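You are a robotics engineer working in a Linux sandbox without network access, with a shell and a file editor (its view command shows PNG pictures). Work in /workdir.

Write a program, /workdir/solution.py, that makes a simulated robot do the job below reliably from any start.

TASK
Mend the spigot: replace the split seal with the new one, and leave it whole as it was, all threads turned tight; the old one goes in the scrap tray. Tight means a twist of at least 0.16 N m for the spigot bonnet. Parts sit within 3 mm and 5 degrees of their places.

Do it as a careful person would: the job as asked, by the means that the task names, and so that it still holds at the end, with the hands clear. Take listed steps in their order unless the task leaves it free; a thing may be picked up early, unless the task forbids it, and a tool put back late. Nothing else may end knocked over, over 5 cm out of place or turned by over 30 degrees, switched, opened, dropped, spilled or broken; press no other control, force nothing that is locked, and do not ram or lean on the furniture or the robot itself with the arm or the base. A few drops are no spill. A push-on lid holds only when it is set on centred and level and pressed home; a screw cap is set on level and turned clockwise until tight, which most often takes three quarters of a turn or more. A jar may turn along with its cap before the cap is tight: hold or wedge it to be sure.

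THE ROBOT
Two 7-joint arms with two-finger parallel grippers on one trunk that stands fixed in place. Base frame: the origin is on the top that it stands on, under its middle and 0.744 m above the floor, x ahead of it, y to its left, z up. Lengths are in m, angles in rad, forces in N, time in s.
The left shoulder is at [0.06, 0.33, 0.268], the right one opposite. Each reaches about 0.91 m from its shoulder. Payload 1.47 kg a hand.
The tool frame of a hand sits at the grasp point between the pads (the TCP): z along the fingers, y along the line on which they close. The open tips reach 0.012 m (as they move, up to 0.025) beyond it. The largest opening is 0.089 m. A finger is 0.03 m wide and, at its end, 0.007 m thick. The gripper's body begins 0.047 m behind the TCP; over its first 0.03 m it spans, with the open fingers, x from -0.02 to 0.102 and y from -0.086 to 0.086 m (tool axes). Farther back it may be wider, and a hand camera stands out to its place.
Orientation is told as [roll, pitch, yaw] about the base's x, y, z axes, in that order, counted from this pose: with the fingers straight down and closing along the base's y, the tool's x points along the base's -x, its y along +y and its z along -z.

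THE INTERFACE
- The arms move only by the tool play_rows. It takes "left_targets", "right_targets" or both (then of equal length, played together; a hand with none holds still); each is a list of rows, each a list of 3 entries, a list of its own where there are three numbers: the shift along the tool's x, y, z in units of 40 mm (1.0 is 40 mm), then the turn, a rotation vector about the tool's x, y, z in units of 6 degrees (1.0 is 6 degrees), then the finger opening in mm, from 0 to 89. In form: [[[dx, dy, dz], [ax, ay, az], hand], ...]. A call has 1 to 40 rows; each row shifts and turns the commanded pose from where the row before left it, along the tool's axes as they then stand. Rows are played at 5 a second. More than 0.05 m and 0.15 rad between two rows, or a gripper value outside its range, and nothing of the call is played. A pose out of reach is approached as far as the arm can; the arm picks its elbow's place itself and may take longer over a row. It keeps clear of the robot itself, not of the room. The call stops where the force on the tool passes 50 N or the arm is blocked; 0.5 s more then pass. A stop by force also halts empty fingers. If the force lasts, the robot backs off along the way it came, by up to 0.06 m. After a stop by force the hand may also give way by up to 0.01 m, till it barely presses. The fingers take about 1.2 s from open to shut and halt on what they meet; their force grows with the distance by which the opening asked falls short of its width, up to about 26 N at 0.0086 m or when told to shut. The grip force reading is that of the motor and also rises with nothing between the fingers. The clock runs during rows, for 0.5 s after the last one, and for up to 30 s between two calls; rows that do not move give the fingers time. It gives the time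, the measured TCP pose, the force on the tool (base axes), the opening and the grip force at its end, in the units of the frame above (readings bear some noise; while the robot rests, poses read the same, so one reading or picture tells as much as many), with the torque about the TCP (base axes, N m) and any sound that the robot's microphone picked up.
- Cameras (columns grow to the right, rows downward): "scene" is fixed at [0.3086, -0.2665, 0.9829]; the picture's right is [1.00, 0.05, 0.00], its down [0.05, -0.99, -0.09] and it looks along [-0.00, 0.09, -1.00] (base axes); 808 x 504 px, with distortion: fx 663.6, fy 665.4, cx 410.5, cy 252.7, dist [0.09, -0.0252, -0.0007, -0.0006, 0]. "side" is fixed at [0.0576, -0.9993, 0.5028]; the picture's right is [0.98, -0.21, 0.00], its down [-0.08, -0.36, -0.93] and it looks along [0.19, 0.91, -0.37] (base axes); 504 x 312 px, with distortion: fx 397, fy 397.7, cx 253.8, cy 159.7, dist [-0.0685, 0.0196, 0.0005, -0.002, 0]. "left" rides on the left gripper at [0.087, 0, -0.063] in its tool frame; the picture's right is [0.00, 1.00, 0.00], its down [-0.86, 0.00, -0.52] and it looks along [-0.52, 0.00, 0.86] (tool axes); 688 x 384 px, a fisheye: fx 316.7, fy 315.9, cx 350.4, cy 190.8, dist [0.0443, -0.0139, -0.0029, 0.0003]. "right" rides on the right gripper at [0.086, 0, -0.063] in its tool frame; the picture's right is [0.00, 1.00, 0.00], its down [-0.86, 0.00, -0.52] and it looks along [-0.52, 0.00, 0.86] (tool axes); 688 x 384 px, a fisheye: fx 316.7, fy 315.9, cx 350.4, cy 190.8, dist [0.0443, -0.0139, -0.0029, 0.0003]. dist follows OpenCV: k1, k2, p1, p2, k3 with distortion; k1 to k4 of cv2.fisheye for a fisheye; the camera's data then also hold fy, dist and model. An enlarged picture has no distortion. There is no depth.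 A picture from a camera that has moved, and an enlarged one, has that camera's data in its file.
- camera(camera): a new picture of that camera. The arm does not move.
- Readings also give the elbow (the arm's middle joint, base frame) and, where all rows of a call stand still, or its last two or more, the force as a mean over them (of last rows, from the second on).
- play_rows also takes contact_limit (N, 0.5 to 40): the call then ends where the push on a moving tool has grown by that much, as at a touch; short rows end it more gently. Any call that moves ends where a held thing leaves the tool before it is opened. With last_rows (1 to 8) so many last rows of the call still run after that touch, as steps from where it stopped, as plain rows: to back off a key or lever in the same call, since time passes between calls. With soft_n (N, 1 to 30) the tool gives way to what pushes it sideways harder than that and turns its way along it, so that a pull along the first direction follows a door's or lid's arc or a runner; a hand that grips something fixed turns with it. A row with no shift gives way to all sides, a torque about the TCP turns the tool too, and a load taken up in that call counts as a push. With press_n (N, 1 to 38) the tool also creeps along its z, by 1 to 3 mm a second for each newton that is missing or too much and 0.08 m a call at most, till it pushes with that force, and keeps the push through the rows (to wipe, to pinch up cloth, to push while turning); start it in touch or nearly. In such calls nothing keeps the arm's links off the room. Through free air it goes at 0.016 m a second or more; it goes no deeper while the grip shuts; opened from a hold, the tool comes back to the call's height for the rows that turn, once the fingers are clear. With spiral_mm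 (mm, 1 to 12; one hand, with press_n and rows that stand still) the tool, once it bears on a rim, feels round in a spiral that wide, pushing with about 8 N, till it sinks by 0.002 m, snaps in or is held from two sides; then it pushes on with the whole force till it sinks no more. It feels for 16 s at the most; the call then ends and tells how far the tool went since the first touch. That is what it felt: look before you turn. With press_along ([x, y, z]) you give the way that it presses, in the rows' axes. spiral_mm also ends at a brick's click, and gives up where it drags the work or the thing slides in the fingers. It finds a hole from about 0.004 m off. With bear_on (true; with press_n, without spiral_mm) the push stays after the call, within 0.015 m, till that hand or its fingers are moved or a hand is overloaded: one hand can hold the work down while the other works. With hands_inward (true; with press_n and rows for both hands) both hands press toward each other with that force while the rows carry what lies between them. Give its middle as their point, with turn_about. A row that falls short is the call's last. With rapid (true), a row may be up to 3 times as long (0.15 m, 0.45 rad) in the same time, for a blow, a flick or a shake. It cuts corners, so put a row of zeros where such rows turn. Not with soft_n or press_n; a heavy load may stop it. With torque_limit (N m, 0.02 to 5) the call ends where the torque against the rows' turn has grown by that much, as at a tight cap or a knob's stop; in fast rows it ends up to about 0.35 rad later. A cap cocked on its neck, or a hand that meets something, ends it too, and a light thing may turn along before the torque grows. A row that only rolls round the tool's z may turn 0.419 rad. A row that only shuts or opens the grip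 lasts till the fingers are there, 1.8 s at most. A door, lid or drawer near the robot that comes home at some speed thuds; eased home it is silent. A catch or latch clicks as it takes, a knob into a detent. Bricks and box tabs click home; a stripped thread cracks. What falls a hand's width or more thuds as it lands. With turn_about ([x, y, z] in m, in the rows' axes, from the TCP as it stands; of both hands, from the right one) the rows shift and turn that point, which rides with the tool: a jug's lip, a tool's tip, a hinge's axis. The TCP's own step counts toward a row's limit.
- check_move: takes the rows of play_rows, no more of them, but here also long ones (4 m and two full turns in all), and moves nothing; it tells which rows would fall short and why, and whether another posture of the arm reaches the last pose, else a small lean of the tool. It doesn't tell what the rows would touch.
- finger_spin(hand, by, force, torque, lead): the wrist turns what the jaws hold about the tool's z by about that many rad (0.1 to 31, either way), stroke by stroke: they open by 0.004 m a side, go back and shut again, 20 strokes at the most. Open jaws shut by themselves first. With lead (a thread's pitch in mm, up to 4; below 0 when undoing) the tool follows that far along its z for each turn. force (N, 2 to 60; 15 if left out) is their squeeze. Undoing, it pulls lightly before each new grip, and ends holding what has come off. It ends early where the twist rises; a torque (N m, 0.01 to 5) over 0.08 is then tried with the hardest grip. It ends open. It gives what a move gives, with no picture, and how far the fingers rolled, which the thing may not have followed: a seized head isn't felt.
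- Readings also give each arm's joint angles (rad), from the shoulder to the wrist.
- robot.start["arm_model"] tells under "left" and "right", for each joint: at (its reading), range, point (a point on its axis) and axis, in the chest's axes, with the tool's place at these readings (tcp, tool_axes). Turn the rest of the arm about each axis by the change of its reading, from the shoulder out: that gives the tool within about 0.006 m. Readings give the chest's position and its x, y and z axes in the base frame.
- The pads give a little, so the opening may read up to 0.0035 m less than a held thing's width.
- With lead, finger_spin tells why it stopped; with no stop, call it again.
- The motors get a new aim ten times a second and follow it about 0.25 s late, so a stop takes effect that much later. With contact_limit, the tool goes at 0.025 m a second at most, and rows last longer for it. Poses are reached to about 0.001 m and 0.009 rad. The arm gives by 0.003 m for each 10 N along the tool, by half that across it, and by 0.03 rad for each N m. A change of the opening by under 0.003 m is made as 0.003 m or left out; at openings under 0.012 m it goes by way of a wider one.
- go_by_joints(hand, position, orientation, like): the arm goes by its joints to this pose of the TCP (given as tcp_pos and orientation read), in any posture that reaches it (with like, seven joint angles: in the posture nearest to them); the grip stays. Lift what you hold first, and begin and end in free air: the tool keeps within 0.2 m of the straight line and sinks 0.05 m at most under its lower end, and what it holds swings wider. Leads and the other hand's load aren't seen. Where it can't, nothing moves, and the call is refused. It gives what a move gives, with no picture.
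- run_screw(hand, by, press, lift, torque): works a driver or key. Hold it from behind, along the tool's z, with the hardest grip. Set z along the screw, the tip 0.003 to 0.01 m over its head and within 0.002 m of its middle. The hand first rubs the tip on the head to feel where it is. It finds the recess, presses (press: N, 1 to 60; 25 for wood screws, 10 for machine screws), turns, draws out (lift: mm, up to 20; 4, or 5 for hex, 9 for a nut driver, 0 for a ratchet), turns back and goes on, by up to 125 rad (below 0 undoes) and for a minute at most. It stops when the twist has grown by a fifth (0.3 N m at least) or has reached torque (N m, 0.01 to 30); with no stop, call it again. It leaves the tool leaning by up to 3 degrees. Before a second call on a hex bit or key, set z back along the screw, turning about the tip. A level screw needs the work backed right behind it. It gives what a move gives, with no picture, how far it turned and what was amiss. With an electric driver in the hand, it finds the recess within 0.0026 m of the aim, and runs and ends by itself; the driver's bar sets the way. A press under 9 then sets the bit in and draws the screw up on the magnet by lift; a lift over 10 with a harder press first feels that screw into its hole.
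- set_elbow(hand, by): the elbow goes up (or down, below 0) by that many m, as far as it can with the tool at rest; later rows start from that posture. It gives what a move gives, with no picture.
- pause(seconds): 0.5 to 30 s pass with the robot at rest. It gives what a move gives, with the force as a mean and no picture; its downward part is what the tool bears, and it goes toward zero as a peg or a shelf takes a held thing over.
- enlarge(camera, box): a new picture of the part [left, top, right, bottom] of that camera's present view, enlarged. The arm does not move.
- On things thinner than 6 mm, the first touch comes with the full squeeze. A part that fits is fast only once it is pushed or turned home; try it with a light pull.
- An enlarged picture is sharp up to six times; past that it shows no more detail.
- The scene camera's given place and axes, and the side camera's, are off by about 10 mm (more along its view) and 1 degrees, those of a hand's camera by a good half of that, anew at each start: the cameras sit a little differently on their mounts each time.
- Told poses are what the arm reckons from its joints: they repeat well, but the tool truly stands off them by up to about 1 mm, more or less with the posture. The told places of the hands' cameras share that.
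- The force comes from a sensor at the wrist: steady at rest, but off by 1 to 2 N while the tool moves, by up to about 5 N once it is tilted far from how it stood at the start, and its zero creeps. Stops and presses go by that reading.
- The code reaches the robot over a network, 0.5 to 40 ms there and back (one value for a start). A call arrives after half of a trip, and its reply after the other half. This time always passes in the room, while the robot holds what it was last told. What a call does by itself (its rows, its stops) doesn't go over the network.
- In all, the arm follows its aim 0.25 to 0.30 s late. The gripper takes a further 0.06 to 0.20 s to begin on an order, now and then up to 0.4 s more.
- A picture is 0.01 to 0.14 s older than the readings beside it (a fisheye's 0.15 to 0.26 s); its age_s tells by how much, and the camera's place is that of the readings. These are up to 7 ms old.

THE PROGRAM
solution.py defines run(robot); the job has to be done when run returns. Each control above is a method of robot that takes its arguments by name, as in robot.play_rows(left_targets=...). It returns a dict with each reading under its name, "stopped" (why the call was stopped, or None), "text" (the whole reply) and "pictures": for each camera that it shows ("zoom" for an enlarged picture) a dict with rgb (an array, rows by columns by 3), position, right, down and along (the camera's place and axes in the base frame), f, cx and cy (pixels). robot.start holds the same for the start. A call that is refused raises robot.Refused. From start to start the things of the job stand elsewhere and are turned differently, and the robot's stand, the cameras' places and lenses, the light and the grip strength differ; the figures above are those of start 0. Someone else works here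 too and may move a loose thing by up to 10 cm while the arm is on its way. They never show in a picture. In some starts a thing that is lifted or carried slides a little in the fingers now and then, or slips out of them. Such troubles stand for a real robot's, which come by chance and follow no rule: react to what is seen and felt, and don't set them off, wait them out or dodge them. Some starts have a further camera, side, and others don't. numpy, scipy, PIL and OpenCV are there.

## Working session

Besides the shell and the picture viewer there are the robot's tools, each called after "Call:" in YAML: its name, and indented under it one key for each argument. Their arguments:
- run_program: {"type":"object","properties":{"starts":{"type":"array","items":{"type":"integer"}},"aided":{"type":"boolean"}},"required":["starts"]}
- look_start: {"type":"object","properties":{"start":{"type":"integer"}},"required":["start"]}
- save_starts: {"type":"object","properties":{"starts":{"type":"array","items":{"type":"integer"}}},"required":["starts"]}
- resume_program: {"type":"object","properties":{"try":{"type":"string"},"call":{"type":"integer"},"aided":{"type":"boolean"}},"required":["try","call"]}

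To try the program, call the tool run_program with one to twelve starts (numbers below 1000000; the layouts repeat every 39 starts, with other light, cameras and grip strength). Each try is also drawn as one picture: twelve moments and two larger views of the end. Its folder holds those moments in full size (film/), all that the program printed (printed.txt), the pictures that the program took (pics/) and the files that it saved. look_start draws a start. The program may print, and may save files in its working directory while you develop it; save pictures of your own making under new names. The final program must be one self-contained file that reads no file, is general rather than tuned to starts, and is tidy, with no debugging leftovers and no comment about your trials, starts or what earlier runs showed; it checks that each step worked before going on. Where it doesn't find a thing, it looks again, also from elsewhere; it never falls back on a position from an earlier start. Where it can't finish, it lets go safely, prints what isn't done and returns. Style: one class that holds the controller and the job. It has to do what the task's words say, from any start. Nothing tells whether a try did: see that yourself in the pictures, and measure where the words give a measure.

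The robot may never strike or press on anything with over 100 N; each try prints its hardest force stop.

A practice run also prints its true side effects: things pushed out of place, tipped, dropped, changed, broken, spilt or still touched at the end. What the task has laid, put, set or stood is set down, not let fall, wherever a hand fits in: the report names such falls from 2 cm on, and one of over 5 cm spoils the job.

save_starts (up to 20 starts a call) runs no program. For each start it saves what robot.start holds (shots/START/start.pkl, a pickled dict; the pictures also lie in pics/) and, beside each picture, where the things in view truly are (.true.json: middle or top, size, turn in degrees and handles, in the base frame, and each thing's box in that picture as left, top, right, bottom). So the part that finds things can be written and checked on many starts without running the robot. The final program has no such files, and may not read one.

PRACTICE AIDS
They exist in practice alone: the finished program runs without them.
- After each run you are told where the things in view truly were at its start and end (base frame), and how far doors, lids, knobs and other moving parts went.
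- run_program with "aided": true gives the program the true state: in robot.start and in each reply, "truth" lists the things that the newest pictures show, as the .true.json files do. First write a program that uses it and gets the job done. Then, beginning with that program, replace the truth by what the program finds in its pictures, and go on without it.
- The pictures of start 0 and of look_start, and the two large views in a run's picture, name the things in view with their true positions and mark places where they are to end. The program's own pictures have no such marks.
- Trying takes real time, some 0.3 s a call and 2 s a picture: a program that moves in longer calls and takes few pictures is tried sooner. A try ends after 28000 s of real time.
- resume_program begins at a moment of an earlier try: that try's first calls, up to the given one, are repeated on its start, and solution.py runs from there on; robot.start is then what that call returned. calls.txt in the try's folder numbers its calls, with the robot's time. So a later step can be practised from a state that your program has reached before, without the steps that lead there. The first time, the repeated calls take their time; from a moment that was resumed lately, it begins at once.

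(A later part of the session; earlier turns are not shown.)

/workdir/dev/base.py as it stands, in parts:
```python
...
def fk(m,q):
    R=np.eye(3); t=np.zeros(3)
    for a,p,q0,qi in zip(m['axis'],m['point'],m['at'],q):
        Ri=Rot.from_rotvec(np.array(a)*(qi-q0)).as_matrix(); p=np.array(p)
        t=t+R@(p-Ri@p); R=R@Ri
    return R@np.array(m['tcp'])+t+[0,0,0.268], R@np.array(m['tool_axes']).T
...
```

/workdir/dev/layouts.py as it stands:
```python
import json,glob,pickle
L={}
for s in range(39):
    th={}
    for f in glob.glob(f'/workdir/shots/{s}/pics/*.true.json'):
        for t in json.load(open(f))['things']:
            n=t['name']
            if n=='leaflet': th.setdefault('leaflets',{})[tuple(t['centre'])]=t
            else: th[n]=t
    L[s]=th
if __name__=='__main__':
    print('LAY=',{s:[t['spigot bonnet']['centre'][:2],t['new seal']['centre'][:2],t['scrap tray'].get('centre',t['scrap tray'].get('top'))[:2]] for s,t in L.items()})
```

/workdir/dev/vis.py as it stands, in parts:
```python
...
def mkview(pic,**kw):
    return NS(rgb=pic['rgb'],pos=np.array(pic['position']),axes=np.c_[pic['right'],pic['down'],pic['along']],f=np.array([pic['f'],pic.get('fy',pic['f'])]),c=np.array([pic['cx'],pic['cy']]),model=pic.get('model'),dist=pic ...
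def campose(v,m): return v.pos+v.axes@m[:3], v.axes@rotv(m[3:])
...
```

```bash
cd /workdir && sed -e 's/gap=.* j7/j7/' runs/015_start32/log.txt | cut -c1-230
```

```text
[move] t=2.5 p=[0.3397, -0.4997, 0.2314] o=[0.0, 0.0, 1.201] F=[-0.1, 0.0, -0.3] T=[0.01, -0.01, 0.0] j7=1.335 stop=None 
[move] t=5.0 p=[0.3403, -0.5002, 0.233] o=[0.002, 0.0, 2.601] F=[0.2, 0.0, 0.1] T=[-0.01, 0.02, 0.0] j7=0.052 stop=None 
[move] t=7.2 p=[0.3397, -0.4993, 0.0317] o=[0.0, 0.0, 2.597] F=[0.0, -0.1, 0.0] T=[0.01, 0.0, 0.0] j7=0.01 stop=None 
[down14] t=9.6 p=[0.3398, -0.4994, 0.0216] o=[0.0, 0.0, 2.597] F=[-4.3, 2.4, 11.8] T=[0.02, 0.08, 0.0] j7=-0.002 stop=None 
[zero] t=10.7 p=[0.3398, -0.4994, 0.0216] o=[0.0, 0.0, 2.597] F=[-4.2, 2.2, 11.8] T=[0.04, 0.09, 0.0] j7=-0.002 stop=None 
[zero] t=11.9 p=[0.3398, -0.4994, 0.0216] o=[0.0, 0.0, 2.597] F=[-4.1, 2.2, 11.7] T=[0.03, 0.1, 0.01] j7=-0.002 stop=None 
[+1] t=13.0 p=[0.3398, -0.4994, 0.0216] o=[0.0, 0.0, 2.597] F=[-5.2, 2.8, 14.5] T=[0.05, 0.11, 0.01] j7=-0.002 stop=None 
[-1] t=14.2 p=[0.3398, -0.4994, 0.0216] o=[0.0, 0.0, 2.597] F=[-4.2, 2.3, 11.8] T=[0.03, 0.1, 0.01] j7=-0.002 stop=None 
[-14] t=15.3 p=[0.3395, -0.4986, 0.032] o=[0.0, 0.0, 2.597] F=[0.2, 0.1, -0.2] T=[-0.02, 0.03, 0.0] j7=0.012 stop=None 
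[guard 0.5] t=20.5 p=[0.3396, -0.4986, 0.0214] o=[0.0, 0.0, 2.597] F=[0.2, -0.1, 0.2] T=[0.01, 0.01, 0.0] j7=0.0 stop=stopped in row 23 (right hand): the force on the tool changed by as much as was asked; the commanded pose now li
[zero] t=21.6 p=[0.3395, -0.4986, 0.0214] o=[0.0, 0.0, 2.597] F=[0.1, -0.2, 0.2] T=[0.03, 0.0, 0.0] j7=0.0 stop=None 
[-10] t=22.8 p=[0.3389, -0.499, 0.0311] o=[0.0, 0.0, 2.597] F=[0.3, -0.2, 0.1] T=[0.04, 0.05, 0.0] j7=0.01 stop=None 
[guard 1] t=25.9 p=[0.3397, -0.4991, 0.0217] o=[0.0, 0.0, 2.597] F=[0.3, 0.1, 0.4] T=[0.01, 0.03, 0.0] j7=0.0 stop=stopped in row 13 (right hand): the force on the tool changed by as much as was asked; the commanded pose now lies 
[zero] t=27.0 p=[0.3396, -0.4991, 0.0217] o=[0.0, 0.0, 2.597] F=[0.3, 0.1, 0.4] T=[-0.01, 0.04, -0.01] j7=0.0 stop=None 
[-10] t=28.2 p=[0.3397, -0.4986, 0.0313] o=[0.0, 0.0, 2.597] F=[0.1, -0.1, -0.1] T=[0.01, 0.02, 0.0] j7=0.012 stop=None 
[guard 2] t=30.1 p=[0.3398, -0.499, 0.0218] o=[0.0, 0.0, 2.597] F=[0.2, -0.4, 0.4] T=[0.06, 0.02, 0.0] j7=0.0 stop=stopped in row 7 (right hand): the force on the tool changed by as much as was asked; the commanded pose now lies o
[zero] t=31.2 p=[0.3397, -0.499, 0.0219] o=[0.0, 0.0, 2.597] F=[0.2, -0.3, 0.2] T=[0.05, 0.03, 0.0] j7=0.0 stop=None 
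[-10] t=32.4 p=[0.3398, -0.4991, 0.0315] o=[0.0, 0.0, 2.597] F=[0.1, -0.2, -0.3] T=[0.02, 0.02, 0.0] j7=0.012 stop=None 
[guard 5] t=33.7 p=[0.3405, -0.4994, 0.0217] o=[0.0, 0.0, 2.597] F=[0.0, 0.2, 1.3] T=[-0.01, 0.0, 0.0] j7=-0.002 stop=stopped in row 4 (right hand): the force on the tool changed by as much as was asked; the commanded pose now lie
[zero] t=34.9 p=[0.3391, -0.4988, 0.0216] o=[0.0, 0.0, 2.597] F=[0.1, 0.0, 0.2] T=[-0.02, 0.02, -0.01] j7=0.0 stop=None 
[-10] t=36.0 p=[0.3394, -0.4996, 0.0314] o=[0.0, 0.0, 2.597] F=[0.1, 0.0, -0.1] T=[-0.01, 0.02, -0.01] j7=0.009 stop=None 
[guard 20] t=40.1 p=[0.3398, -0.4998, 0.0215] o=[0.0, 0.0, 2.597] F=[0.0, -0.3, 0.8] T=[0.03, -0.01, -0.01] j7=-0.002 stop=stopped in row 18 (right hand): the force on the tool changed by as much as was asked; the commanded pose n
[zero] t=41.3 p=[0.3396, -0.4997, 0.0215] o=[0.0, 0.0, 2.597] F=[0.1, -0.3, 0.2] T=[0.03, -0.02, -0.01] j7=-0.002 stop=None 
[-10] t=42.4 p=[0.3391, -0.4993, 0.0318] o=[0.0, 0.0, 2.597] F=[0.0, -0.2, -0.1] T=[0.03, -0.01, -0.01] j7=0.01 stop=None 
[press] t=46.0 p=[0.3393, -0.4996, 0.0215] o=[0.0, -0.002, 2.597] F=[-7.5, 4.1, 20.3] T=[0.07, 0.15, -0.01] j7=-0.003 stop=None 
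[zero] t=47.1 p=[0.3393, -0.4996, 0.0215] o=[0.0, -0.002, 2.597] F=[-7.3, 4.1, 20.3] T=[0.09, 0.18, -0.02] j7=-0.003 stop=None 
[-20] t=48.3 p=[0.339, -0.4991, 0.0346] o=[0.0, 0.0, 2.597] F=[0.4, -0.1, -0.2] T=[0.01, 0.06, -0.02] j7=0.014 stop=None 
[-40] t=49.5 p=[0.3394, -0.4993, 0.0755] o=[0.0, 0.0, 2.597] F=[0.1, 0.0, -0.2] T=[0.0, 0.02, -0.01] j7=0.044 stop=None 
[cw] t=51.4 p=[0.3394, -0.4994, 0.0753] o=[0.0, 0.0, 0.556] F=[0.2, -0.1, -0.3] T=[0.0, 0.04, 0.0] j7=2.025 stop=None 
[ccw] t=53.4 p=[0.3395, -0.4991, 0.075] o=[0.001, -0.002, 2.595] F=[0.2, -0.2, 0.0] T=[0.02, 0.03, -0.01] j7=0.049 stop=None 
[cw] t=55.3 p=[0.3394, -0.4991, 0.075] o=[0.0, -0.002, 0.558] F=[0.3, -0.1, -0.3] T=[0.01, 0.05, -0.01] j7=2.025 stop=None 
[ccw] t=57.3 p=[0.3395, -0.4993, 0.0752] o=[0.002, -0.002, 2.6] F=[0.0, 0.0, -0.1] T=[0.0, 0.01, -0.01] j7=0.049 stop=None 
[cw] t=59.2 p=[0.3393, -0.4994, 0.075] o=[0.002, -0.002, 0.555] F=[0.2, 0.0, -0.1] T=[0.0, 0.03, 0.0] j7=2.028 stop=None 
[ccw] t=61.2 p=[0.3392, -0.4996, 0.0755] o=[-0.002, 0.0, 2.599] F=[0.2, 0.1, -0.3] T=[-0.02, 0.03, 0.0] j7=0.045 stop=None 
[out] t=62.5 p=[0.3531, -0.5543, 0.0752] o=[-0.002, 0.0, 2.597] F=[0.1, 0.1, -0.2] T=[-0.03, 0.03, 0.0] j7=-0.093 stop=None 
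[back] t=63.9 p=[0.339, -0.4994, 0.0748] o=[-0.002, 0.0, 2.597] F=[0.3, -0.2, 0.0] T=[0.03, 0.04, 0.0] j7=0.049 stop=None 
[out] t=65.3 p=[0.3532, -0.5541, 0.0748] o=[-0.002, 0.0, 2.597] F=[0.2, 0.1, -0.1] T=[-0.02, 0.03, -0.01] j7=-0.093 stop=None 
[back] t=66.6 p=[0.3393, -0.499, 0.0749] o=[-0.002, 0.0, 2.597] F=[0.3, -0.3, 0.0] T=[0.03, 0.04, 0.0] j7=0.051 stop=None 
```

```bash
cd /workdir && cat > dev/p1.py <<'E'
"""Mends the spigot: bonnet off, split seal into the scrap tray, new seal in, bonnet back on tight.

Things are found by colour and outline, then measured by fitting solid models to the edges in the
hand camera's pictures. Poses are 4 x 4 matrices in the base frame; shapes are drawn up in mm.
"""
import re
from itertools import product
from types import SimpleNamespace

import cv2
import numpy as np
from numpy.linalg import inv, norm
from scipy.ndimage import distance_transform_edt, gaussian_filter, map_coordinates, maximum_filter
from scipy.spatial import ConvexHull
from scipy.spatial.transform import Rotation

UP = np.array([0.0, 0.0, 1.0])
TURN = 2 * np.pi
GREEN, PALE, DARK, RED, YELLOW, TAN = range(6)


# ---------------------------------------------------------------- geometry

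def frame(position=(0, 0, 0), turn=(0, 0, 0)):
    pose = np.eye(4)
    pose[:3, :3] = Rotation.from_rotvec(turn).as_matrix()
    pose[:3, 3] = position
    return pose


def carry(pose, points):
    return np.asarray(points) @ pose[:3, :3].T + pose[:3, 3]


def moved(pose, shift=(0, 0, 0), turn=(0, 0, 0)):
    """The pose shifted, and turned about its own origin, along the outer frame's axes."""
    return frame(pose[:3, 3] + shift, turn) @ frame(-pose[:3, 3]) @ pose


def unit(vectors):
    return vectors / np.maximum(norm(vectors, axis=-1, keepdims=True), 1e-12)


def wrap(angle):
    return (angle + np.pi) % TURN - np.pi


def bearing(vector):
    return np.arctan2(vector[..., 1], vector[..., 0])


def circle(count):
    angles = np.arange(count) * TURN / count
    return np.c_[np.cos(angles), np.sin(angles), np.zeros(count)]


def grid(step, *spans):
    """Offsets in steps, out to the given span along each axis."""
    axes = [np.arange(-round(span / step), round(span / step) + 1) * step for span in spans]
    return np.stack(np.meshgrid(*axes, indexing="ij"), -1).reshape(-1, len(spans))


# ---------------------------------------------------------------- shapes

def block(xs, ys, zs):
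    return np.array(list(product(xs, ys, zs)), float)


def turned(*profile):
    """Corners of a round solid about z, from its (radius, height) pairs."""
    return np.vstack([radius * circle(32) + height * UP for radius, height in profile])


def shape(*solids, mark=(0, 0, 0), mark_size=20, spacing=2.0):
    """Joins convex solids, each (colour, corners), into points along their edges.

    The mark is the middle of a patch of the first solid's colour, by which the thing is spotted.
    """
    rows, planes = [], []
    for index, (colour, corners) in enumerate(solids):
        hull = ConvexHull(corners)
        normals = hull.equations[:, :3]
        planes.append(np.unique(hull.equations.round(5), axis=0) / [1, 1, 1, 1000])
        for face, k in product(range(len(normals)), range(3)):
            other = hull.neighbors[face, k]
            if other > face and normals[face] @ normals[other] < 0.9995:
                a, b = corners[hull.simplices[face, [k - 1, k - 2]]]
                count = max(1, round(norm(b - a) / spacing))
                rows += [[*(a + (b - a) * (i + 0.5) / count) / 1000, *unit(b - a),
                          *normals[face], *normals[other], index, colour] for i in range(count)]
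    rows = np.array(rows)
    return SimpleNamespace(
        points=rows[:, :3], tangents=rows[:, 3:6], faces=rows[:, 6:12].reshape(-1, 2, 3),
        owners=rows[:, 12].astype(int), colours=rows[:, 13].astype(int), planes=planes,
        colour=solids[0][0], mark=np.array(mark) / 1000, mark_size=mark_size / 1000)


def seal_shape(colour):
    return shape((colour, turned((9.5, 0), (11, 22.5))),
                 (colour, turned((6, 22.5), (6, 42), (5, 43))), mark=(0, 0, 24), spacing=1.5)


def tip_reach(gap):
    """How far the finger tips stand beyond the TCP: they swing on 55 mm links."""
    return np.sqrt(0.055 ** 2 - (gap / 2 - 0.009) ** 2) - 0.030


def finger_shape(gap):
    half, tip = 500 * gap, 1000 * tip_reach(gap)
    layers = [((-15, 14.5), (0.1, 2), -1.3), ((-15, 15.5), (2, 7), -0.8), ((-8, 8), (7, 14), -11.3)]
    return shape(*[(DARK, block(xs, side * (half + np.array(ys)), (tip - 60, tip + end)))
                   for side in (-1, 1) for xs, ys, end in layers], spacing=1.5)


SHAPES = {
    "spigot": shape(
        (DARK, turned((14.8, 44.7), (14.8, 84))),
        (DARK, turned((7.3, 22.4), (10, 46))),
        (DARK, turned((9.8, 0), (9.8, 50))[:, ::-1] + 56.3 * UP),
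        (DARK, turned((15.6, 48), (15.6, 56.2))[:, ::-1] + 56.3 * UP),
        (PALE, block((-29.6, 84.6), (-44.4, 44.4), (3.5, 4.1))),
        (PALE, block((18.3, 41.6), (-66.4, 66.4), (2.5, 3))),
        (PALE, block((56.2, 59.6), (-27.6, 27.6), (4.1, 83.8))), spacing=3.0),
    "bonnet": shape(
        (RED, np.vstack([block((-5, 5), (-8, 8), [32.3]), block((-5.5, -0.3), (-11, 11), [61.7])])),
        (DARK, turned((20, 0), (20, 21.6))),
        (DARK, turned((10.9, 21.6), (10.9, 32.3))), mark=(-1.5, 0, 50), mark_size=16),
    "new seal": seal_shape(PALE),
    "split seal": seal_shape(TAN),
    "tray": shape((YELLOW, np.vstack([9 * circle(16) + corner for corner in
                                      block((-36, 36), (-46, 46), (0, 21))])),
                  mark=(0, 0, 11), mark_size=90, spacing=4.0),
}


# ---------------------------------------------------------------- vision

def ramp(values, low, high):
    return np.clip((values - low) / (high - low), 0, 1)


def colour_classes(rgb):
    """How well each pixel fits each colour class, judged against the green of the table."""
    log = np.log(cv2.GaussianBlur(rgb.astype(np.float32), (0, 0), 0.8) + 6)
    patches = cv2.resize(log, None, fx=1 / 8, fy=1 / 8, interpolation=cv2.INTER_AREA).reshape(-1, 3)
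    plain = patches[(np.ptp(patches, axis=1) < 0.35) & (patches[:, 1] > np.log(60))]
    plain = plain if len(plain) > 20 else patches
    greenness = plain @ [-0.5, 1, -0.5]
    table = np.median(plain[greenness >= np.percentile(greenness, 97) - 0.04], axis=0)
    r, g, b = (log - table).transpose(2, 0, 1)
    tint, warmth = g - (r + b) / 2, r - b
    red = ramp(r - g, 0.35, 0.6) * ramp(g - b, 0.4, 0.2)
    return np.stack([
        ramp(abs(tint), 0.07, 0.04) * ramp(abs(warmth), 0.25, 0.15) * ramp(g, -0.9, -0.6),
        ramp(g - 4 * tint, -0.2, 0.8) * ramp(abs(warmth - 0.07), 0.35, 0.2),
        ramp(g, -0.25, -0.7) * ramp(warmth, 0.6, 0.35),
        red,
        ramp(g - b, 0.45, 0.7) * ramp(tint, 0.05, 0.15),
        ramp(warmth, 0.45, 0.7) * ramp(tint, -0.25, -0.15) * ramp(tint / np.maximum(warmth, 0.4), 0.17, 0.09),
    ], -1)


def project(view, local):
    """Pixels at which a view shows points given in its camera's frame."""
    x, y, z = np.moveaxis(local, -1, 0)
    radius = np.hypot(x, y) + 1e-12
    if view.model == "fisheye":
        angle = np.arctan2(radius, z)
        spread = angle * np.polyval([*view.dist[::-1], 1], np.minimum(angle, 1.5) ** 2)
    else:
        spread = radius / np.maximum(z, 1e-4)
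        if view.model:
            spread = spread * np.polyval([*view.dist[1::-1], 1], np.minimum(spread, 1.0) ** 2)
    return np.stack([x, y], -1) * (spread / radius)[..., None] * view.focal + view.centre


def in_picture(view, pixels, border=0):
    return ((pixels >= border) & (pixels <= view.size - 1 - border)).all(-1)


def colour_at(view, pixels, colours):
    """Class values at these pixels; zero outside the picture."""
    column, row = np.moveaxis(np.clip(pixels.round(), 0, view.size - 1).astype(int), -1, 0)
    return view.classes[row, column, colours] * in_picture(view, pixels)


def covered(points, eye, planes):
    """Which points the convex solid with these planes hides from the eye."""
    start = points @ planes[:, :3].T + planes[:, 3]
    rate = start - (planes[:, :3] @ eye + planes[:, 3]) + 1e-12
    enter = np.where(rate > 0, start / rate, 0).max(1, initial=0)
    leave = np.where(rate < 0, start / rate, 1).min(1, initial=1)
    return (leave - enter) * norm(points - eye, axis=1) > 0.0004


def visible_edges(model, pose, others=()):
    """Edge points that the camera sees of a model posed in its frame, and which are on an outline."""
    eye = inv(pose)[:3, 3]
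    front = np.einsum("ni,nki->nk", eye - model.points, model.faces) > 0
    outline = front[:, 0] != front[:, 1]
    seen = np.flatnonzero(outline | front.all(1) & (model.faces.prod(1).sum(1) < 0.6))
    for index, planes in enumerate(model.planes):
        seen = seen[(model.owners[seen] == index) | ~covered(model.points[seen], eye, planes)]
    for other, its_pose in others:
        to_other = inv(its_pose)
        for planes in other.planes:
            seen = seen[~covered(carry(to_other @ pose, model.points[seen]), to_other[:3, 3], planes)]
    return seen, outline[seen]


def edge_pixels(view, model, pose, seen):
    """Pixels of edge points, and the outward normals of the edges there."""
    points = model.points[seen]
    outward = np.cross(model.tangents[seen], unit(points - inv(pose)[:3, 3]))
    outward *= np.sign((outward * model.faces[seen].sum(1)).sum(1, keepdims=True))
    here, ahead, outside = (project(view, carry(pose, points + 1e-4 * step))
                            for step in (0, model.tangents[seen], outward))
    normals = unit(ahead - here)[:, ::-1] * [1, -1]
    return here, normals * np.where((normals * (outside - here)).sum(1, keepdims=True) < 0, -1, 1)


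def outline_scores(view, model, pose, shifts, band, others=()):
    """For each shift of the pose, how well the model's colours end at its outline (up to 1)."""
    seen, outline = visible_edges(model, pose, others)
    seen = seen[outline]
    seen = seen[::1 + len(seen) // 150]
    if len(seen) < 8:
        return np.zeros(len(shifts))
    pixels, normals = edge_pixels(view, model, pose, seen)
    points, colours = carry(pose, model.points[seen]), model.colours[seen]
    slopes = (project(view, points + 1e-4 * np.eye(3)[:, None]) - pixels) / 1e-4
    pixels = pixels + np.tensordot(shifts, slopes, 1)
    step = normals * max(1.5, band * view.focal[0] / norm(points.mean(0)))
    contrast = colour_at(view, pixels - step, colours) - colour_at(view, pixels + step, colours)
    weights = np.bincount(colours)[colours] ** -0.8
    return (contrast * in_picture(view, pixels + step)) @ weights / weights.sum()


def nearest_edges(view, pixels, normals, reach):
    """Offset along each normal to the strongest edge within reach pixels, and its strength."""
    steps = np.arange(-round(2 * reach) - 2, round(2 * reach) + 3) / 2
    lines = (pixels[:, None] + steps[:, None] * normals[:, None]).astype(np.float32)
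    profiles = cv2.remap(view.image, lines, None, cv2.INTER_LINEAR, borderMode=cv2.BORDER_REPLICATE)
    slopes = norm(profiles[:, 2:] - profiles[:, :-2], axis=2)
    before, middle, after, steps = slopes[:, :-2], slopes[:, 1:-1], slopes[:, 2:], steps[2:-2]
    peaks = middle * (middle >= before) * (middle >= after)
    offsets = steps + 0.25 * (before - after) / np.minimum(before - 2 * middle + after, -1e-6)
    best = np.arange(len(pixels)), (peaks * np.exp(-(steps / reach) ** 2)).argmax(1)
    return offsets[best] * (peaks[best] > 0), peaks[best]


def fit_edges(views, arrange, spread, reaches=(0.003, 0.002, 0.001, 0.0006)):
    """Finds the numbers x, each about zero give or take its spread, that lay models on their edges.

    arrange(x, view) lists (model, pose in the camera's frame, weight); a model of weight zero only
    hides others. Returns x and the share of the outlines that then lies on edges.
    """
    spread = np.array(spread, float)
    x, share = np.zeros(len(spread)), 0.0
    for reach in reaches:
        slopes, misses, weights, outlines = [], [], [], []
        for view in views:
            placed = arrange(x, view)
            nudged = [arrange(x + step, view) for step in 1e-5 * np.eye(len(x))]
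            for index, (model, pose, weight) in enumerate(placed):
                if not weight:
                    continue
                seen, outline = visible_edges(model, pose, [p[:2] for p in placed if p[0] is not model])
                pixels, normals = edge_pixels(view, model, pose, seen)
                keep = in_picture(view, pixels, 3)
                if not keep.any():
                    continue
                points, pixels, normals = model.points[seen[keep]], pixels[keep], normals[keep]
                scale = max(2.0, reach * view.focal[0] / norm(carry(pose, points.mean(0))))
                offsets, strengths = nearest_edges(view, pixels, normals, scale)
                moves = [project(view, carry(other[index][1], points)) - pixels for other in nudged]
                slopes.append((np.array(moves) * normals).sum(2).T / 1e-5 / scale)
                misses.append(offsets / scale)
                weights.append(weight * ramp(strengths, 3, 20))
                outlines.append(np.where(strengths > 4, 1, -1) * outline[keep])
        if not slopes:
            return x, 0.0
        slopes, misses, weights, outlines = map(np.concatenate, (slopes, misses, weights, outlines))
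        trust = weights
        for _ in range(8):
            step = np.linalg.solve(slopes.T * trust @ slopes + np.diag(spread ** -2),
                                   slopes.T * trust @ misses - x / spread ** 2)
            left = misses - slopes @ step
            trust = weights / (1 + (left / 0.4) ** 2) ** 2
        x = x + step
        share = np.sum((outlines > 0) & (abs(left) < 0.5)) / max(20, np.count_nonzero(outlines))
    return x, share


def spot(view, model, rests, centre, radius, count=5):
    """Likely poses of a thing that rests, in one of the given ways, on the level through centre.

    Returns (score, pose) pairs, the best first.
    """
    to_camera, eye = inv(view.pose), view.pose[:3, 3]
    cell = max(0.003, model.mark_size / 12)
    points = centre + grid(cell, radius, radius, 0) + carry(rests[0], model.mark)[2] * UP
    side = round(len(points) ** 0.5)
    patch = colour_at(view, project(view, carry(to_camera, points)), model.colour).reshape(side, side)
    blur = 0.3 * model.mark_size / cell
    blobs = gaussian_filter(patch, blur) - gaussian_filter(patch, 2 * blur)
    blobs = (blobs * (blobs == maximum_filter(blobs, round(4 * blur)))).ravel()
    span = 0.005 + 0.2 * model.mark_size
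    shifts = grid(span / 5, span, span, 0)
    found = []
    for index in [i for i in np.argsort(-blobs)[:count] if blobs[i] > 0.04]:
        ray = points[index] - eye
        for rest in rests:
            mark = carry(rest, model.mark)
            pose = moved(rest, eye + ray * (centre[2] + mark[2] - eye[2]) / ray[2] - mark)
            scores = outline_scores(view, model, to_camera @ pose, shifts @ view.pose[:3, :3], span / 5)
            found.append((scores.max(), moved(pose, shifts[scores.argmax()])))
    return sorted(found, key=lambda pair: -pair[0])


def make_view(picture, mount):
    """A picture with its camera's data; mount is how the camera truly sits against its told pose."""
    told = frame(picture["position"])
    told[:3, :3] = Rotation.from_matrix(np.c_[picture["right"], picture["down"], picture["along"]]).as_matrix()
    return SimpleNamespace(
        image=cv2.GaussianBlur(picture["rgb"].astype(np.float32), (0, 0), 0.8),
        classes=colour_classes(picture["rgb"]), size=np.array(picture["rgb"].shape[1::-1]),
        focal=np.array([picture["f"], picture.get("fy", picture["f"])]),
        centre=np.array([picture["cx"], picture["cy"]]),
        model=picture.get("model"), dist=picture.get("dist"), told=told, pose=told @ mount)

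E
cat > tmp/t1.py <<'E'
import sys,pickle,time; sys.path.insert(0,'dev')
from p1 import *
from layouts import L
np.set_printoptions(precision=3,suppress=True,linewidth=200)
def find_spigot(view,centre,radius):
    to_camera=inv(view.pose); out=[]
    rests=[frame(0.073*UP,a*UP) for a in np.arange(6)*np.pi/6]
    cands=[]
    for sc,pose in spot(view,SHAPES['bonnet'],rests,centre,radius,12):
        if all(norm(pose[:3,3]-p[:3,3])>0.02 for _,p in cands): cands.append((sc,pose))
    shifts=grid(0.002,0.004,0.004,0)
    for sc,pose in cands[:4]:
        best=(-1,None)
        for a in np.arange(48)*TURN/48:
            P=frame(pose[:3,3]-0.073*UP,a*UP)
            s=outline_scores(view,SHAPES['spigot'],to_camera@P,shifts@view.pose[:3,:3],0.003,[(SHAPES['bonnet'],to_camera@pose)])
            if s.max()>best[0]: best=(s.max(),moved(P,shifts[s.argmax()]))
        out.append((sc,*best))
    return sorted(out,key=lambda o:-min(o[0],o[1]*1.3))
if __name__=='__main__':
  for s in range(39):
    st=pickle.load(open(f'shots/{s}/start.pkl','rb')); t0=time.time()
    v=make_view(st['pictures']['scene'],np.eye(4)); T=L[s]['spigot bonnet']
    o=find_spigot(v,np.array([0.2,0,-0.005]),1.2)
    sp=o[0][2][:3,3]
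    line=f"{s} b{o[0][0]:.2f} s{o[0][1]:.2f} e{(sp[:2]-T['centre'][:2])} y{np.degrees(wrap(bearing(o[0][2][:3,0])-np.radians(T['yaw']+90))):.0f} next"+' '.join(f'({a:.2f} {b:.2f})' for a,b,_ in o[1:2])
    off=sp[:2]-T['centre'][:2]
    for n,k,rests in(('tray','scrap tray',[frame(turn=a*UP) for a in np.arange(12)*np.pi/12]),('new seal','new seal',[np.eye(4)])):
        f=spot(v,SHAPES[n],rests,sp,0.3,3 if n=='tray' else 30); c=np.array(L[s][k].get('centre',L[s][k].get('top')))[:2]
        good=[a for a,p in f if norm(p[:2,3]-off-c)<0.02]; bad=[a for a,p in f if norm(p[:2,3]-off-c)>0.05]
        line+=f" | {n} {max(good,default=0):.2f} bad {max(bad,default=0):.2f}"
    print(line,f'{time.time()-t0:.1f}s')
E
python tmp/t1.py
```

```text
0 b0.48 s0.60 e[0.016 0.013] y-2 next(0.36 0.14) | tray 0.80 bad 0.00 | new seal 0.28 bad 0.35 0.9s
1 b0.43 s0.35 e[0.003 0.001] y0 next(0.41 0.11) | tray 0.57 bad 0.00 | new seal 0.38 bad 0.34 0.8s
2 b0.45 s0.49 e[ 0.002 -0.009] y0 next(0.32 0.14) | tray 0.82 bad 0.00 | new seal 0.54 bad 0.35 0.8s
3 b0.46 s0.45 e[-0.004  0.002] y2 next(0.32 0.14) | tray 0.81 bad 0.00 | new seal 0.42 bad 0.28 0.8s
4 b0.60 s0.58 e[ 0.012 -0.007] y0 next(0.31 0.18) | tray 0.65 bad 0.00 | new seal 0.48 bad 0.50 0.8s
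5 b0.40 s0.39 e[-0.019 -0.031] y-2 next(0.41 0.12) | tray 0.64 bad 0.00 | new seal 0.51 bad 0.39 0.8s
6 b0.55 s0.46 e[-0.004 -0.   ] y-4 next(0.26 0.10) | tray 0.68 bad 0.00 | new seal 0.50 bad 0.47 0.9s
7 b0.61 s0.38 e[-0.008 -0.023] y-5 next(0.36 0.08) | tray 0.85 bad 0.00 | new seal 0.58 bad 0.40 0.8s
8 b0.54 s0.40 e[0.001 0.014] y1 next(0.36 0.20) | tray 0.70 bad 0.00 | new seal 0.47 bad 0.33 0.8s
9 b0.63 s0.47 e[0.004 0.009] y-2 next(0.36 0.22) | tray 0.81 bad 0.00 | new seal 0.57 bad 0.45 0.8s
10 b0.61 s0.33 e[ 0.006 -0.003] y-0 next(0.40 0.22) | tray 0.89 bad 0.00 | new seal 0.47 bad 0.49 0.9s
11 b0.53 s0.48 e[ 0.024 -0.001] y4 next(0.33 0.21) | tray 0.95 bad 0.00 | new seal 0.41 bad 0.34 0.8s
12 b0.53 s0.54 e[ 0.002 -0.004] y2 next(0.34 0.11) | tray 0.96 bad 0.00 | new seal 0.49 bad 0.39 0.8s
13 b0.59 s0.43 e[0.011 0.   ] y-6 next(0.38 0.13) | tray 0.75 bad 0.00 | new seal 0.51 bad 0.44 0.9s
14 b0.63 s0.45 e[-0.003  0.002] y0 next(0.31 0.20) | tray 0.80 bad 0.00 | new seal 0.51 bad 0.34 0.8s
15 b0.54 s0.46 e[-0.007 -0.024] y3 next(0.32 0.18) | tray 0.91 bad 0.00 | new seal 0.54 bad 0.40 0.9s
16 b0.67 s0.33 e[-0.02  -0.018] y-3 next(0.38 0.19) | tray 0.98 bad 0.00 | new seal 0.56 bad 0.49 0.9s
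17 b0.57 s0.46 e[-0.002 -0.024] y-4 next(0.34 0.20) | tray 0.59 bad 0.00 | new seal 0.34 bad 0.40 0.9s
18 b0.52 s0.51 e[-0.009  0.009] y-2 next(0.28 0.10) | tray 0.96 bad 0.00 | new seal 0.52 bad 0.32 0.9s
19 b0.60 s0.43 e[ 0.009 -0.01 ] y3 next(0.30 0.14) | tray 0.82 bad 0.00 | new seal 0.46 bad 0.42 0.9s
20 b0.59 s0.48 e[-0.002 -0.003] y-2 next(0.33 0.11) | tray 0.88 bad 0.00 | new seal 0.48 bad 0.46 0.9s
21 b0.58 s0.55 e[0.03  0.013] y2 next(0.33 0.23) | tray 0.84 bad 0.00 | new seal 0.52 bad 0.42 0.9s
22 b0.54 s0.45 e[ 0.002 -0.004] y-4 next(0.36 0.17) | tray 0.66 bad 0.00 | new seal 0.52 bad 0.38 0.8s
23 b0.61 s0.61 e[-0.003  0.009] y2 next(0.35 0.13) | tray 0.82 bad 0.00 | new seal 0.57 bad 0.47 0.9s
24 b0.57 s0.55 e[0.005 0.001] y-0 next(0.35 0.12) | tray 1.00 bad 0.00 | new seal 0.48 bad 0.31 0.8s
25 b0.54 s0.56 e[-0.018 -0.013] y2 next(0.32 0.15) | tray 0.91 bad 0.00 | new seal 0.53 bad 0.35 0.9s
26 b0.59 s0.64 e[0.016 0.008] y-3 next(0.27 0.16) | tray 0.77 bad 0.00 | new seal 0.44 bad 0.44 0.9s
27 b0.60 s0.41 e[0.025 0.003] y-4 next(0.37 0.17) | tray 0.88 bad 0.00 | new seal 0.45 bad 0.41 0.8s
28 b0.59 s0.44 e[-0.013 -0.022] y-2 next(0.34 0.13) | tray 0.66 bad 0.00 | new seal 0.55 bad 0.38 0.8s
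29 b0.55 s0.40 e[0.011 0.   ] y3 next(0.29 0.09) | tray 0.72 bad 0.00 | new seal 0.53 bad 0.42 0.8s
30 b0.61 s0.46 e[0.013 0.012] y2 next(0.45 0.12) | tray 0.89 bad 0.00 | new seal 0.45 bad 0.42 0.8s
31 b0.65 s0.68 e[-0.008 -0.011] y0 next(0.38 0.17) | tray 0.84 bad 0.00 | new seal 0.50 bad 0.32 0.8s
32 b0.58 s0.47 e[-0.007 -0.012] y-0 next(0.39 0.17) | tray 0.27 bad 0.26 | new seal 0.48 bad 0.39 0.9s
33 b0.58 s0.34 e[0.006 0.01 ] y-4 next(0.47 0.15) | tray 0.33 bad 0.30 | new seal 0.51 bad 0.44 0.9s
34 b0.60 s0.34 e[ 0.008 -0.   ] y-2 next(0.27 0.14) | tray 0.95 bad 0.00 | new seal 0.50 bad 0.39 0.9s
35 b0.58 s0.40 e[ 0.019 -0.007] y2 next(0.31 0.12) | tray 0.78 bad 0.00 | new seal 0.51 bad 0.48 0.8s
36 b0.59 s0.41 e[-0.011 -0.005] y-2 next(0.38 0.18) | tray 0.91 bad 0.00 | new seal 0.48 bad 0.42 0.9s
37 b0.57 s0.38 e[-0.016 -0.005] y-4 next(0.33 0.21) | tray 0.69 bad 0.00 | new seal 0.46 bad 0.43 0.8s
38 b0.63 s0.41 e[-0.021  0.008] y3 next(0.29 0.22) | tray 0.57 bad 0.00 | new seal 0.41 bad 0.51 0.8s
```

```bash
cd /workdir && grep -h -o "stop=stopped[^|]*" runs/0*/printed.txt | sed -e 's/row [0-9]*/row N/; s/[0-9.]* N/X N/g; s/stops so far.*//' | sort | uniq -c; python - <<'E'
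import sys,pickle; sys.path.insert(0,'dev')
from base import *
np.set_printoptions(precision=3,suppress=True)
M=pickle.load(open('shots/0/start.pkl','rb'))['arm_model']
for q in ([1.6,-0.2,-3.0,1.3,0,1.64,1.3],[0,0,0,1.6,3.0,-1.54,0],[0,-0.5,0,2.0,0,1.64,0],[0,-0.5,0,2.0,0,1.64,1]):
    p,R=fk(M['right'],q); print(q,p,R[:,0],R[:,2])
for s in range(39):
    st=pickle.load(open(f'shots/{s}/start.pkl','rb')); print(s,st['left_tcp_pos'],st['right_tcp_pos'],st['left_joint angles'][6],st['right_joint angles'][6],end=' | ' if s%2==0 else '\n')
E
```

```text
      1 stop=stopped in rowX N (right hand): the force on the tool changed by as much as was asked; the commanded pose now lies on the row's line, as far along as the tool got stopped in row 2 (right hand): the force on the tool changed by as much as was asked; the commanded pose now lies on the row's line, as far along as the tool got
      1 stop=stopped in rowX N (right hand): the force on the tool changed by as much as was asked; the commanded pose now lies on the row's line, as far along as the tool got stopped in row 3 (right hand): the force on the tool changed by as much as was asked; the commanded pose now lies on the row's line, as far along as the tool got
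      3 stop=stopped in rowX N (right hand): the force on the tool changed by as much as was asked; the commanded pose now lies on the row's line, as far along as the tool got stopped in row 4 (right hand): the force on the tool changed by as much as was asked; the commanded pose now lies on the row's line, as far along as the tool got
      1 stop=stopped in rowX N (right hand): the force on the tool changed by as much as was asked; the commanded pose now lies on the row's line, as far along as the tool got stopped in row 5 (right hand): the force on the tool changed by as much as was asked; the commanded pose now lies on the row's line, as far along as the tool got
      1 stop=stopped in rowX N (right hand): the held thing left the tool; the commanded pose is now the measured one stopped in row 5 (right hand): the held thing left the tool; the commanded pose is now the measured one
[1.6, -0.2, -3.0, 1.3, 0, 1.64, 1.3] [ 0.144 -0.845  0.401] [-0.905 -0.425 -0.026] [ 0.028  0.001 -1.   ]
[0, 0, 0, 1.6, 3.0, -1.54, 0] [ 0.381 -0.365  0.384] [-1.    -0.004 -0.002] [ 0.002 -0.141 -0.99 ]
[0, -0.5, 0, 2.0, 0, 1.64, 0] [ 0.378 -0.33   0.405] [ 1.    -0.     0.002] [ 0.002  0.    -1.   ]
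[0, -0.5, 0, 2.0, 0, 1.64, 1] [ 0.378 -0.33   0.405] [ 0.54  -0.841  0.001] [ 0.002  0.    -1.   ]
0 [0.3173, -0.0429, 0.416] [0.3422, -0.5124, 0.4127] -2.178 2.414 | 1 [0.3886, -0.0499, 0.3351] [0.3561, -0.5359, 0.3385] -2.274 2.424
2 [0.4626, -0.0175, 0.3502] [0.3475, -0.4053, 0.3306] -2.395 2.555 | 3 [0.3156, -0.0508, 0.3884] [0.0686, -0.7301, 0.3046] -2.166 1.606
4 [0.3867, -0.0644, 0.3392] [0.3681, -0.5236, 0.328] -2.258 2.431 | 5 [0.3901, -0.0316, 0.3285] [0.0686, -0.7304, 0.3795] -2.309 1.599
6 [0.3188, -0.0316, 0.3974] [0.3905, -0.5324, 0.3992] -2.206 2.492 | 7 [0.3164, -0.0497, 0.4157] [0.3526, -0.5354, 0.3333] -2.166 2.423
8 [0.3185, -0.0345, 0.4167] [0.3718, -0.5215, 0.3078] -2.194 2.436 | 9 [0.3187, -0.0373, 0.4075] [0.3658, -0.526, 0.3256] -2.185 2.414
10 [0.3193, -0.0296, 0.413] [0.3582, -0.5315, 0.3262] -2.199 2.435 | 11 [0.3849, -0.0732, 0.3698] [0.3335, -0.5188, 0.365] -2.238 2.407
12 [0.3196, -0.0255, 0.3801] [0.1862, -0.7106, 0.3461] -2.215 1.901 | 13 [0.3184, -0.0372, 0.417] [0.4016, -0.4531, 0.314] -2.187 2.573
14 [0.4627, -0.0122, 0.3209] [0.411, -0.4914, 0.3263] -2.412 2.484 | 15 [0.3197, -0.0265, 0.4034] [0.0684, -0.7305, 0.3396] -2.211 1.6
16 [0.3188, -0.0323, 0.4125] [0.4359, -0.4672, 0.3286] -2.197 2.628 | 17 [0.3672, 0.4959, 0.3247] [0.3903, 0.0314, 0.3108] 2.667 -2.311
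18 [0.3857, -0.0677, 0.33] [0.3386, -0.4587, 0.3443] -2.241 2.473 | 19 [0.5019, -0.0157, 0.3056] [0.3344, -0.4166, 0.3599] -2.44 2.545
20 [0.3169, -0.0481, 0.3825] [0.4377, -0.4532, 0.4087] -2.168 2.693 | 21 [0.384, -0.0771, 0.3648] [0.3465, -0.4402, 0.3906] -2.225 2.529
22 [0.3904, -0.0269, 0.3895] [0.3843, -0.4626, 0.3244] -2.318 2.512 | 23 [0.3195, -0.0243, 0.4179] [0.377, -0.5376, 0.3362] -2.239 2.454
24 [0.4623, -0.0011, 0.3725] [0.386, -0.5197, 0.3676] -2.429 2.436 | 25 [0.3868, -0.0605, 0.3195] [0.3477, -0.4962, 0.3662] -2.25 2.421
26 [0.4622, -0.0188, 0.3284] [0.3312, -0.4037, 0.3593] -2.398 2.534 | 27 [0.392, -0.0171, 0.4094] [0.3563, -0.4396, 0.3407] -2.328 2.548
28 [0.4623, -0.0213, 0.3184] [0.3833, -0.5127, 0.3613] -2.391 2.463 | 29 [0.3872, -0.0572, 0.3233] [0.3641, -0.4508, 0.3702] -2.26 2.505
30 [0.3841, -0.0749, 0.3474] [0.0681, -0.7305, 0.3828] -2.241 1.604 | 31 [0.463, -0.0099, 0.3603] [0.3757, -0.5192, 0.3489] -2.412 2.428
32 [0.4629, -0.0082, 0.312] [0.2653, -0.4118, 0.3083] -2.421 2.409 | 33 [0.3885, -0.0459, 0.3133] [0.3318, -0.5079, 0.3179] -2.281 2.402
34 [0.3847, -0.0728, 0.3857] [0.2946, -0.4457, 0.3989] -2.241 2.506 | 35 [0.3167, -0.0478, 0.4062] [0.4118, -0.4748, 0.3278] -2.169 2.529
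36 [0.3871, -0.0588, 0.3187] [0.369, -0.5237, 0.3246] -2.251 2.428 | 37 [0.3893, -0.0428, 0.3189] [0.3813, -0.4181, 0.3175] -2.283 2.567
38 [0.3155, -0.0556, 0.3962] [0.4291, -0.4465, 0.3829] -2.161 2.67 | 
```

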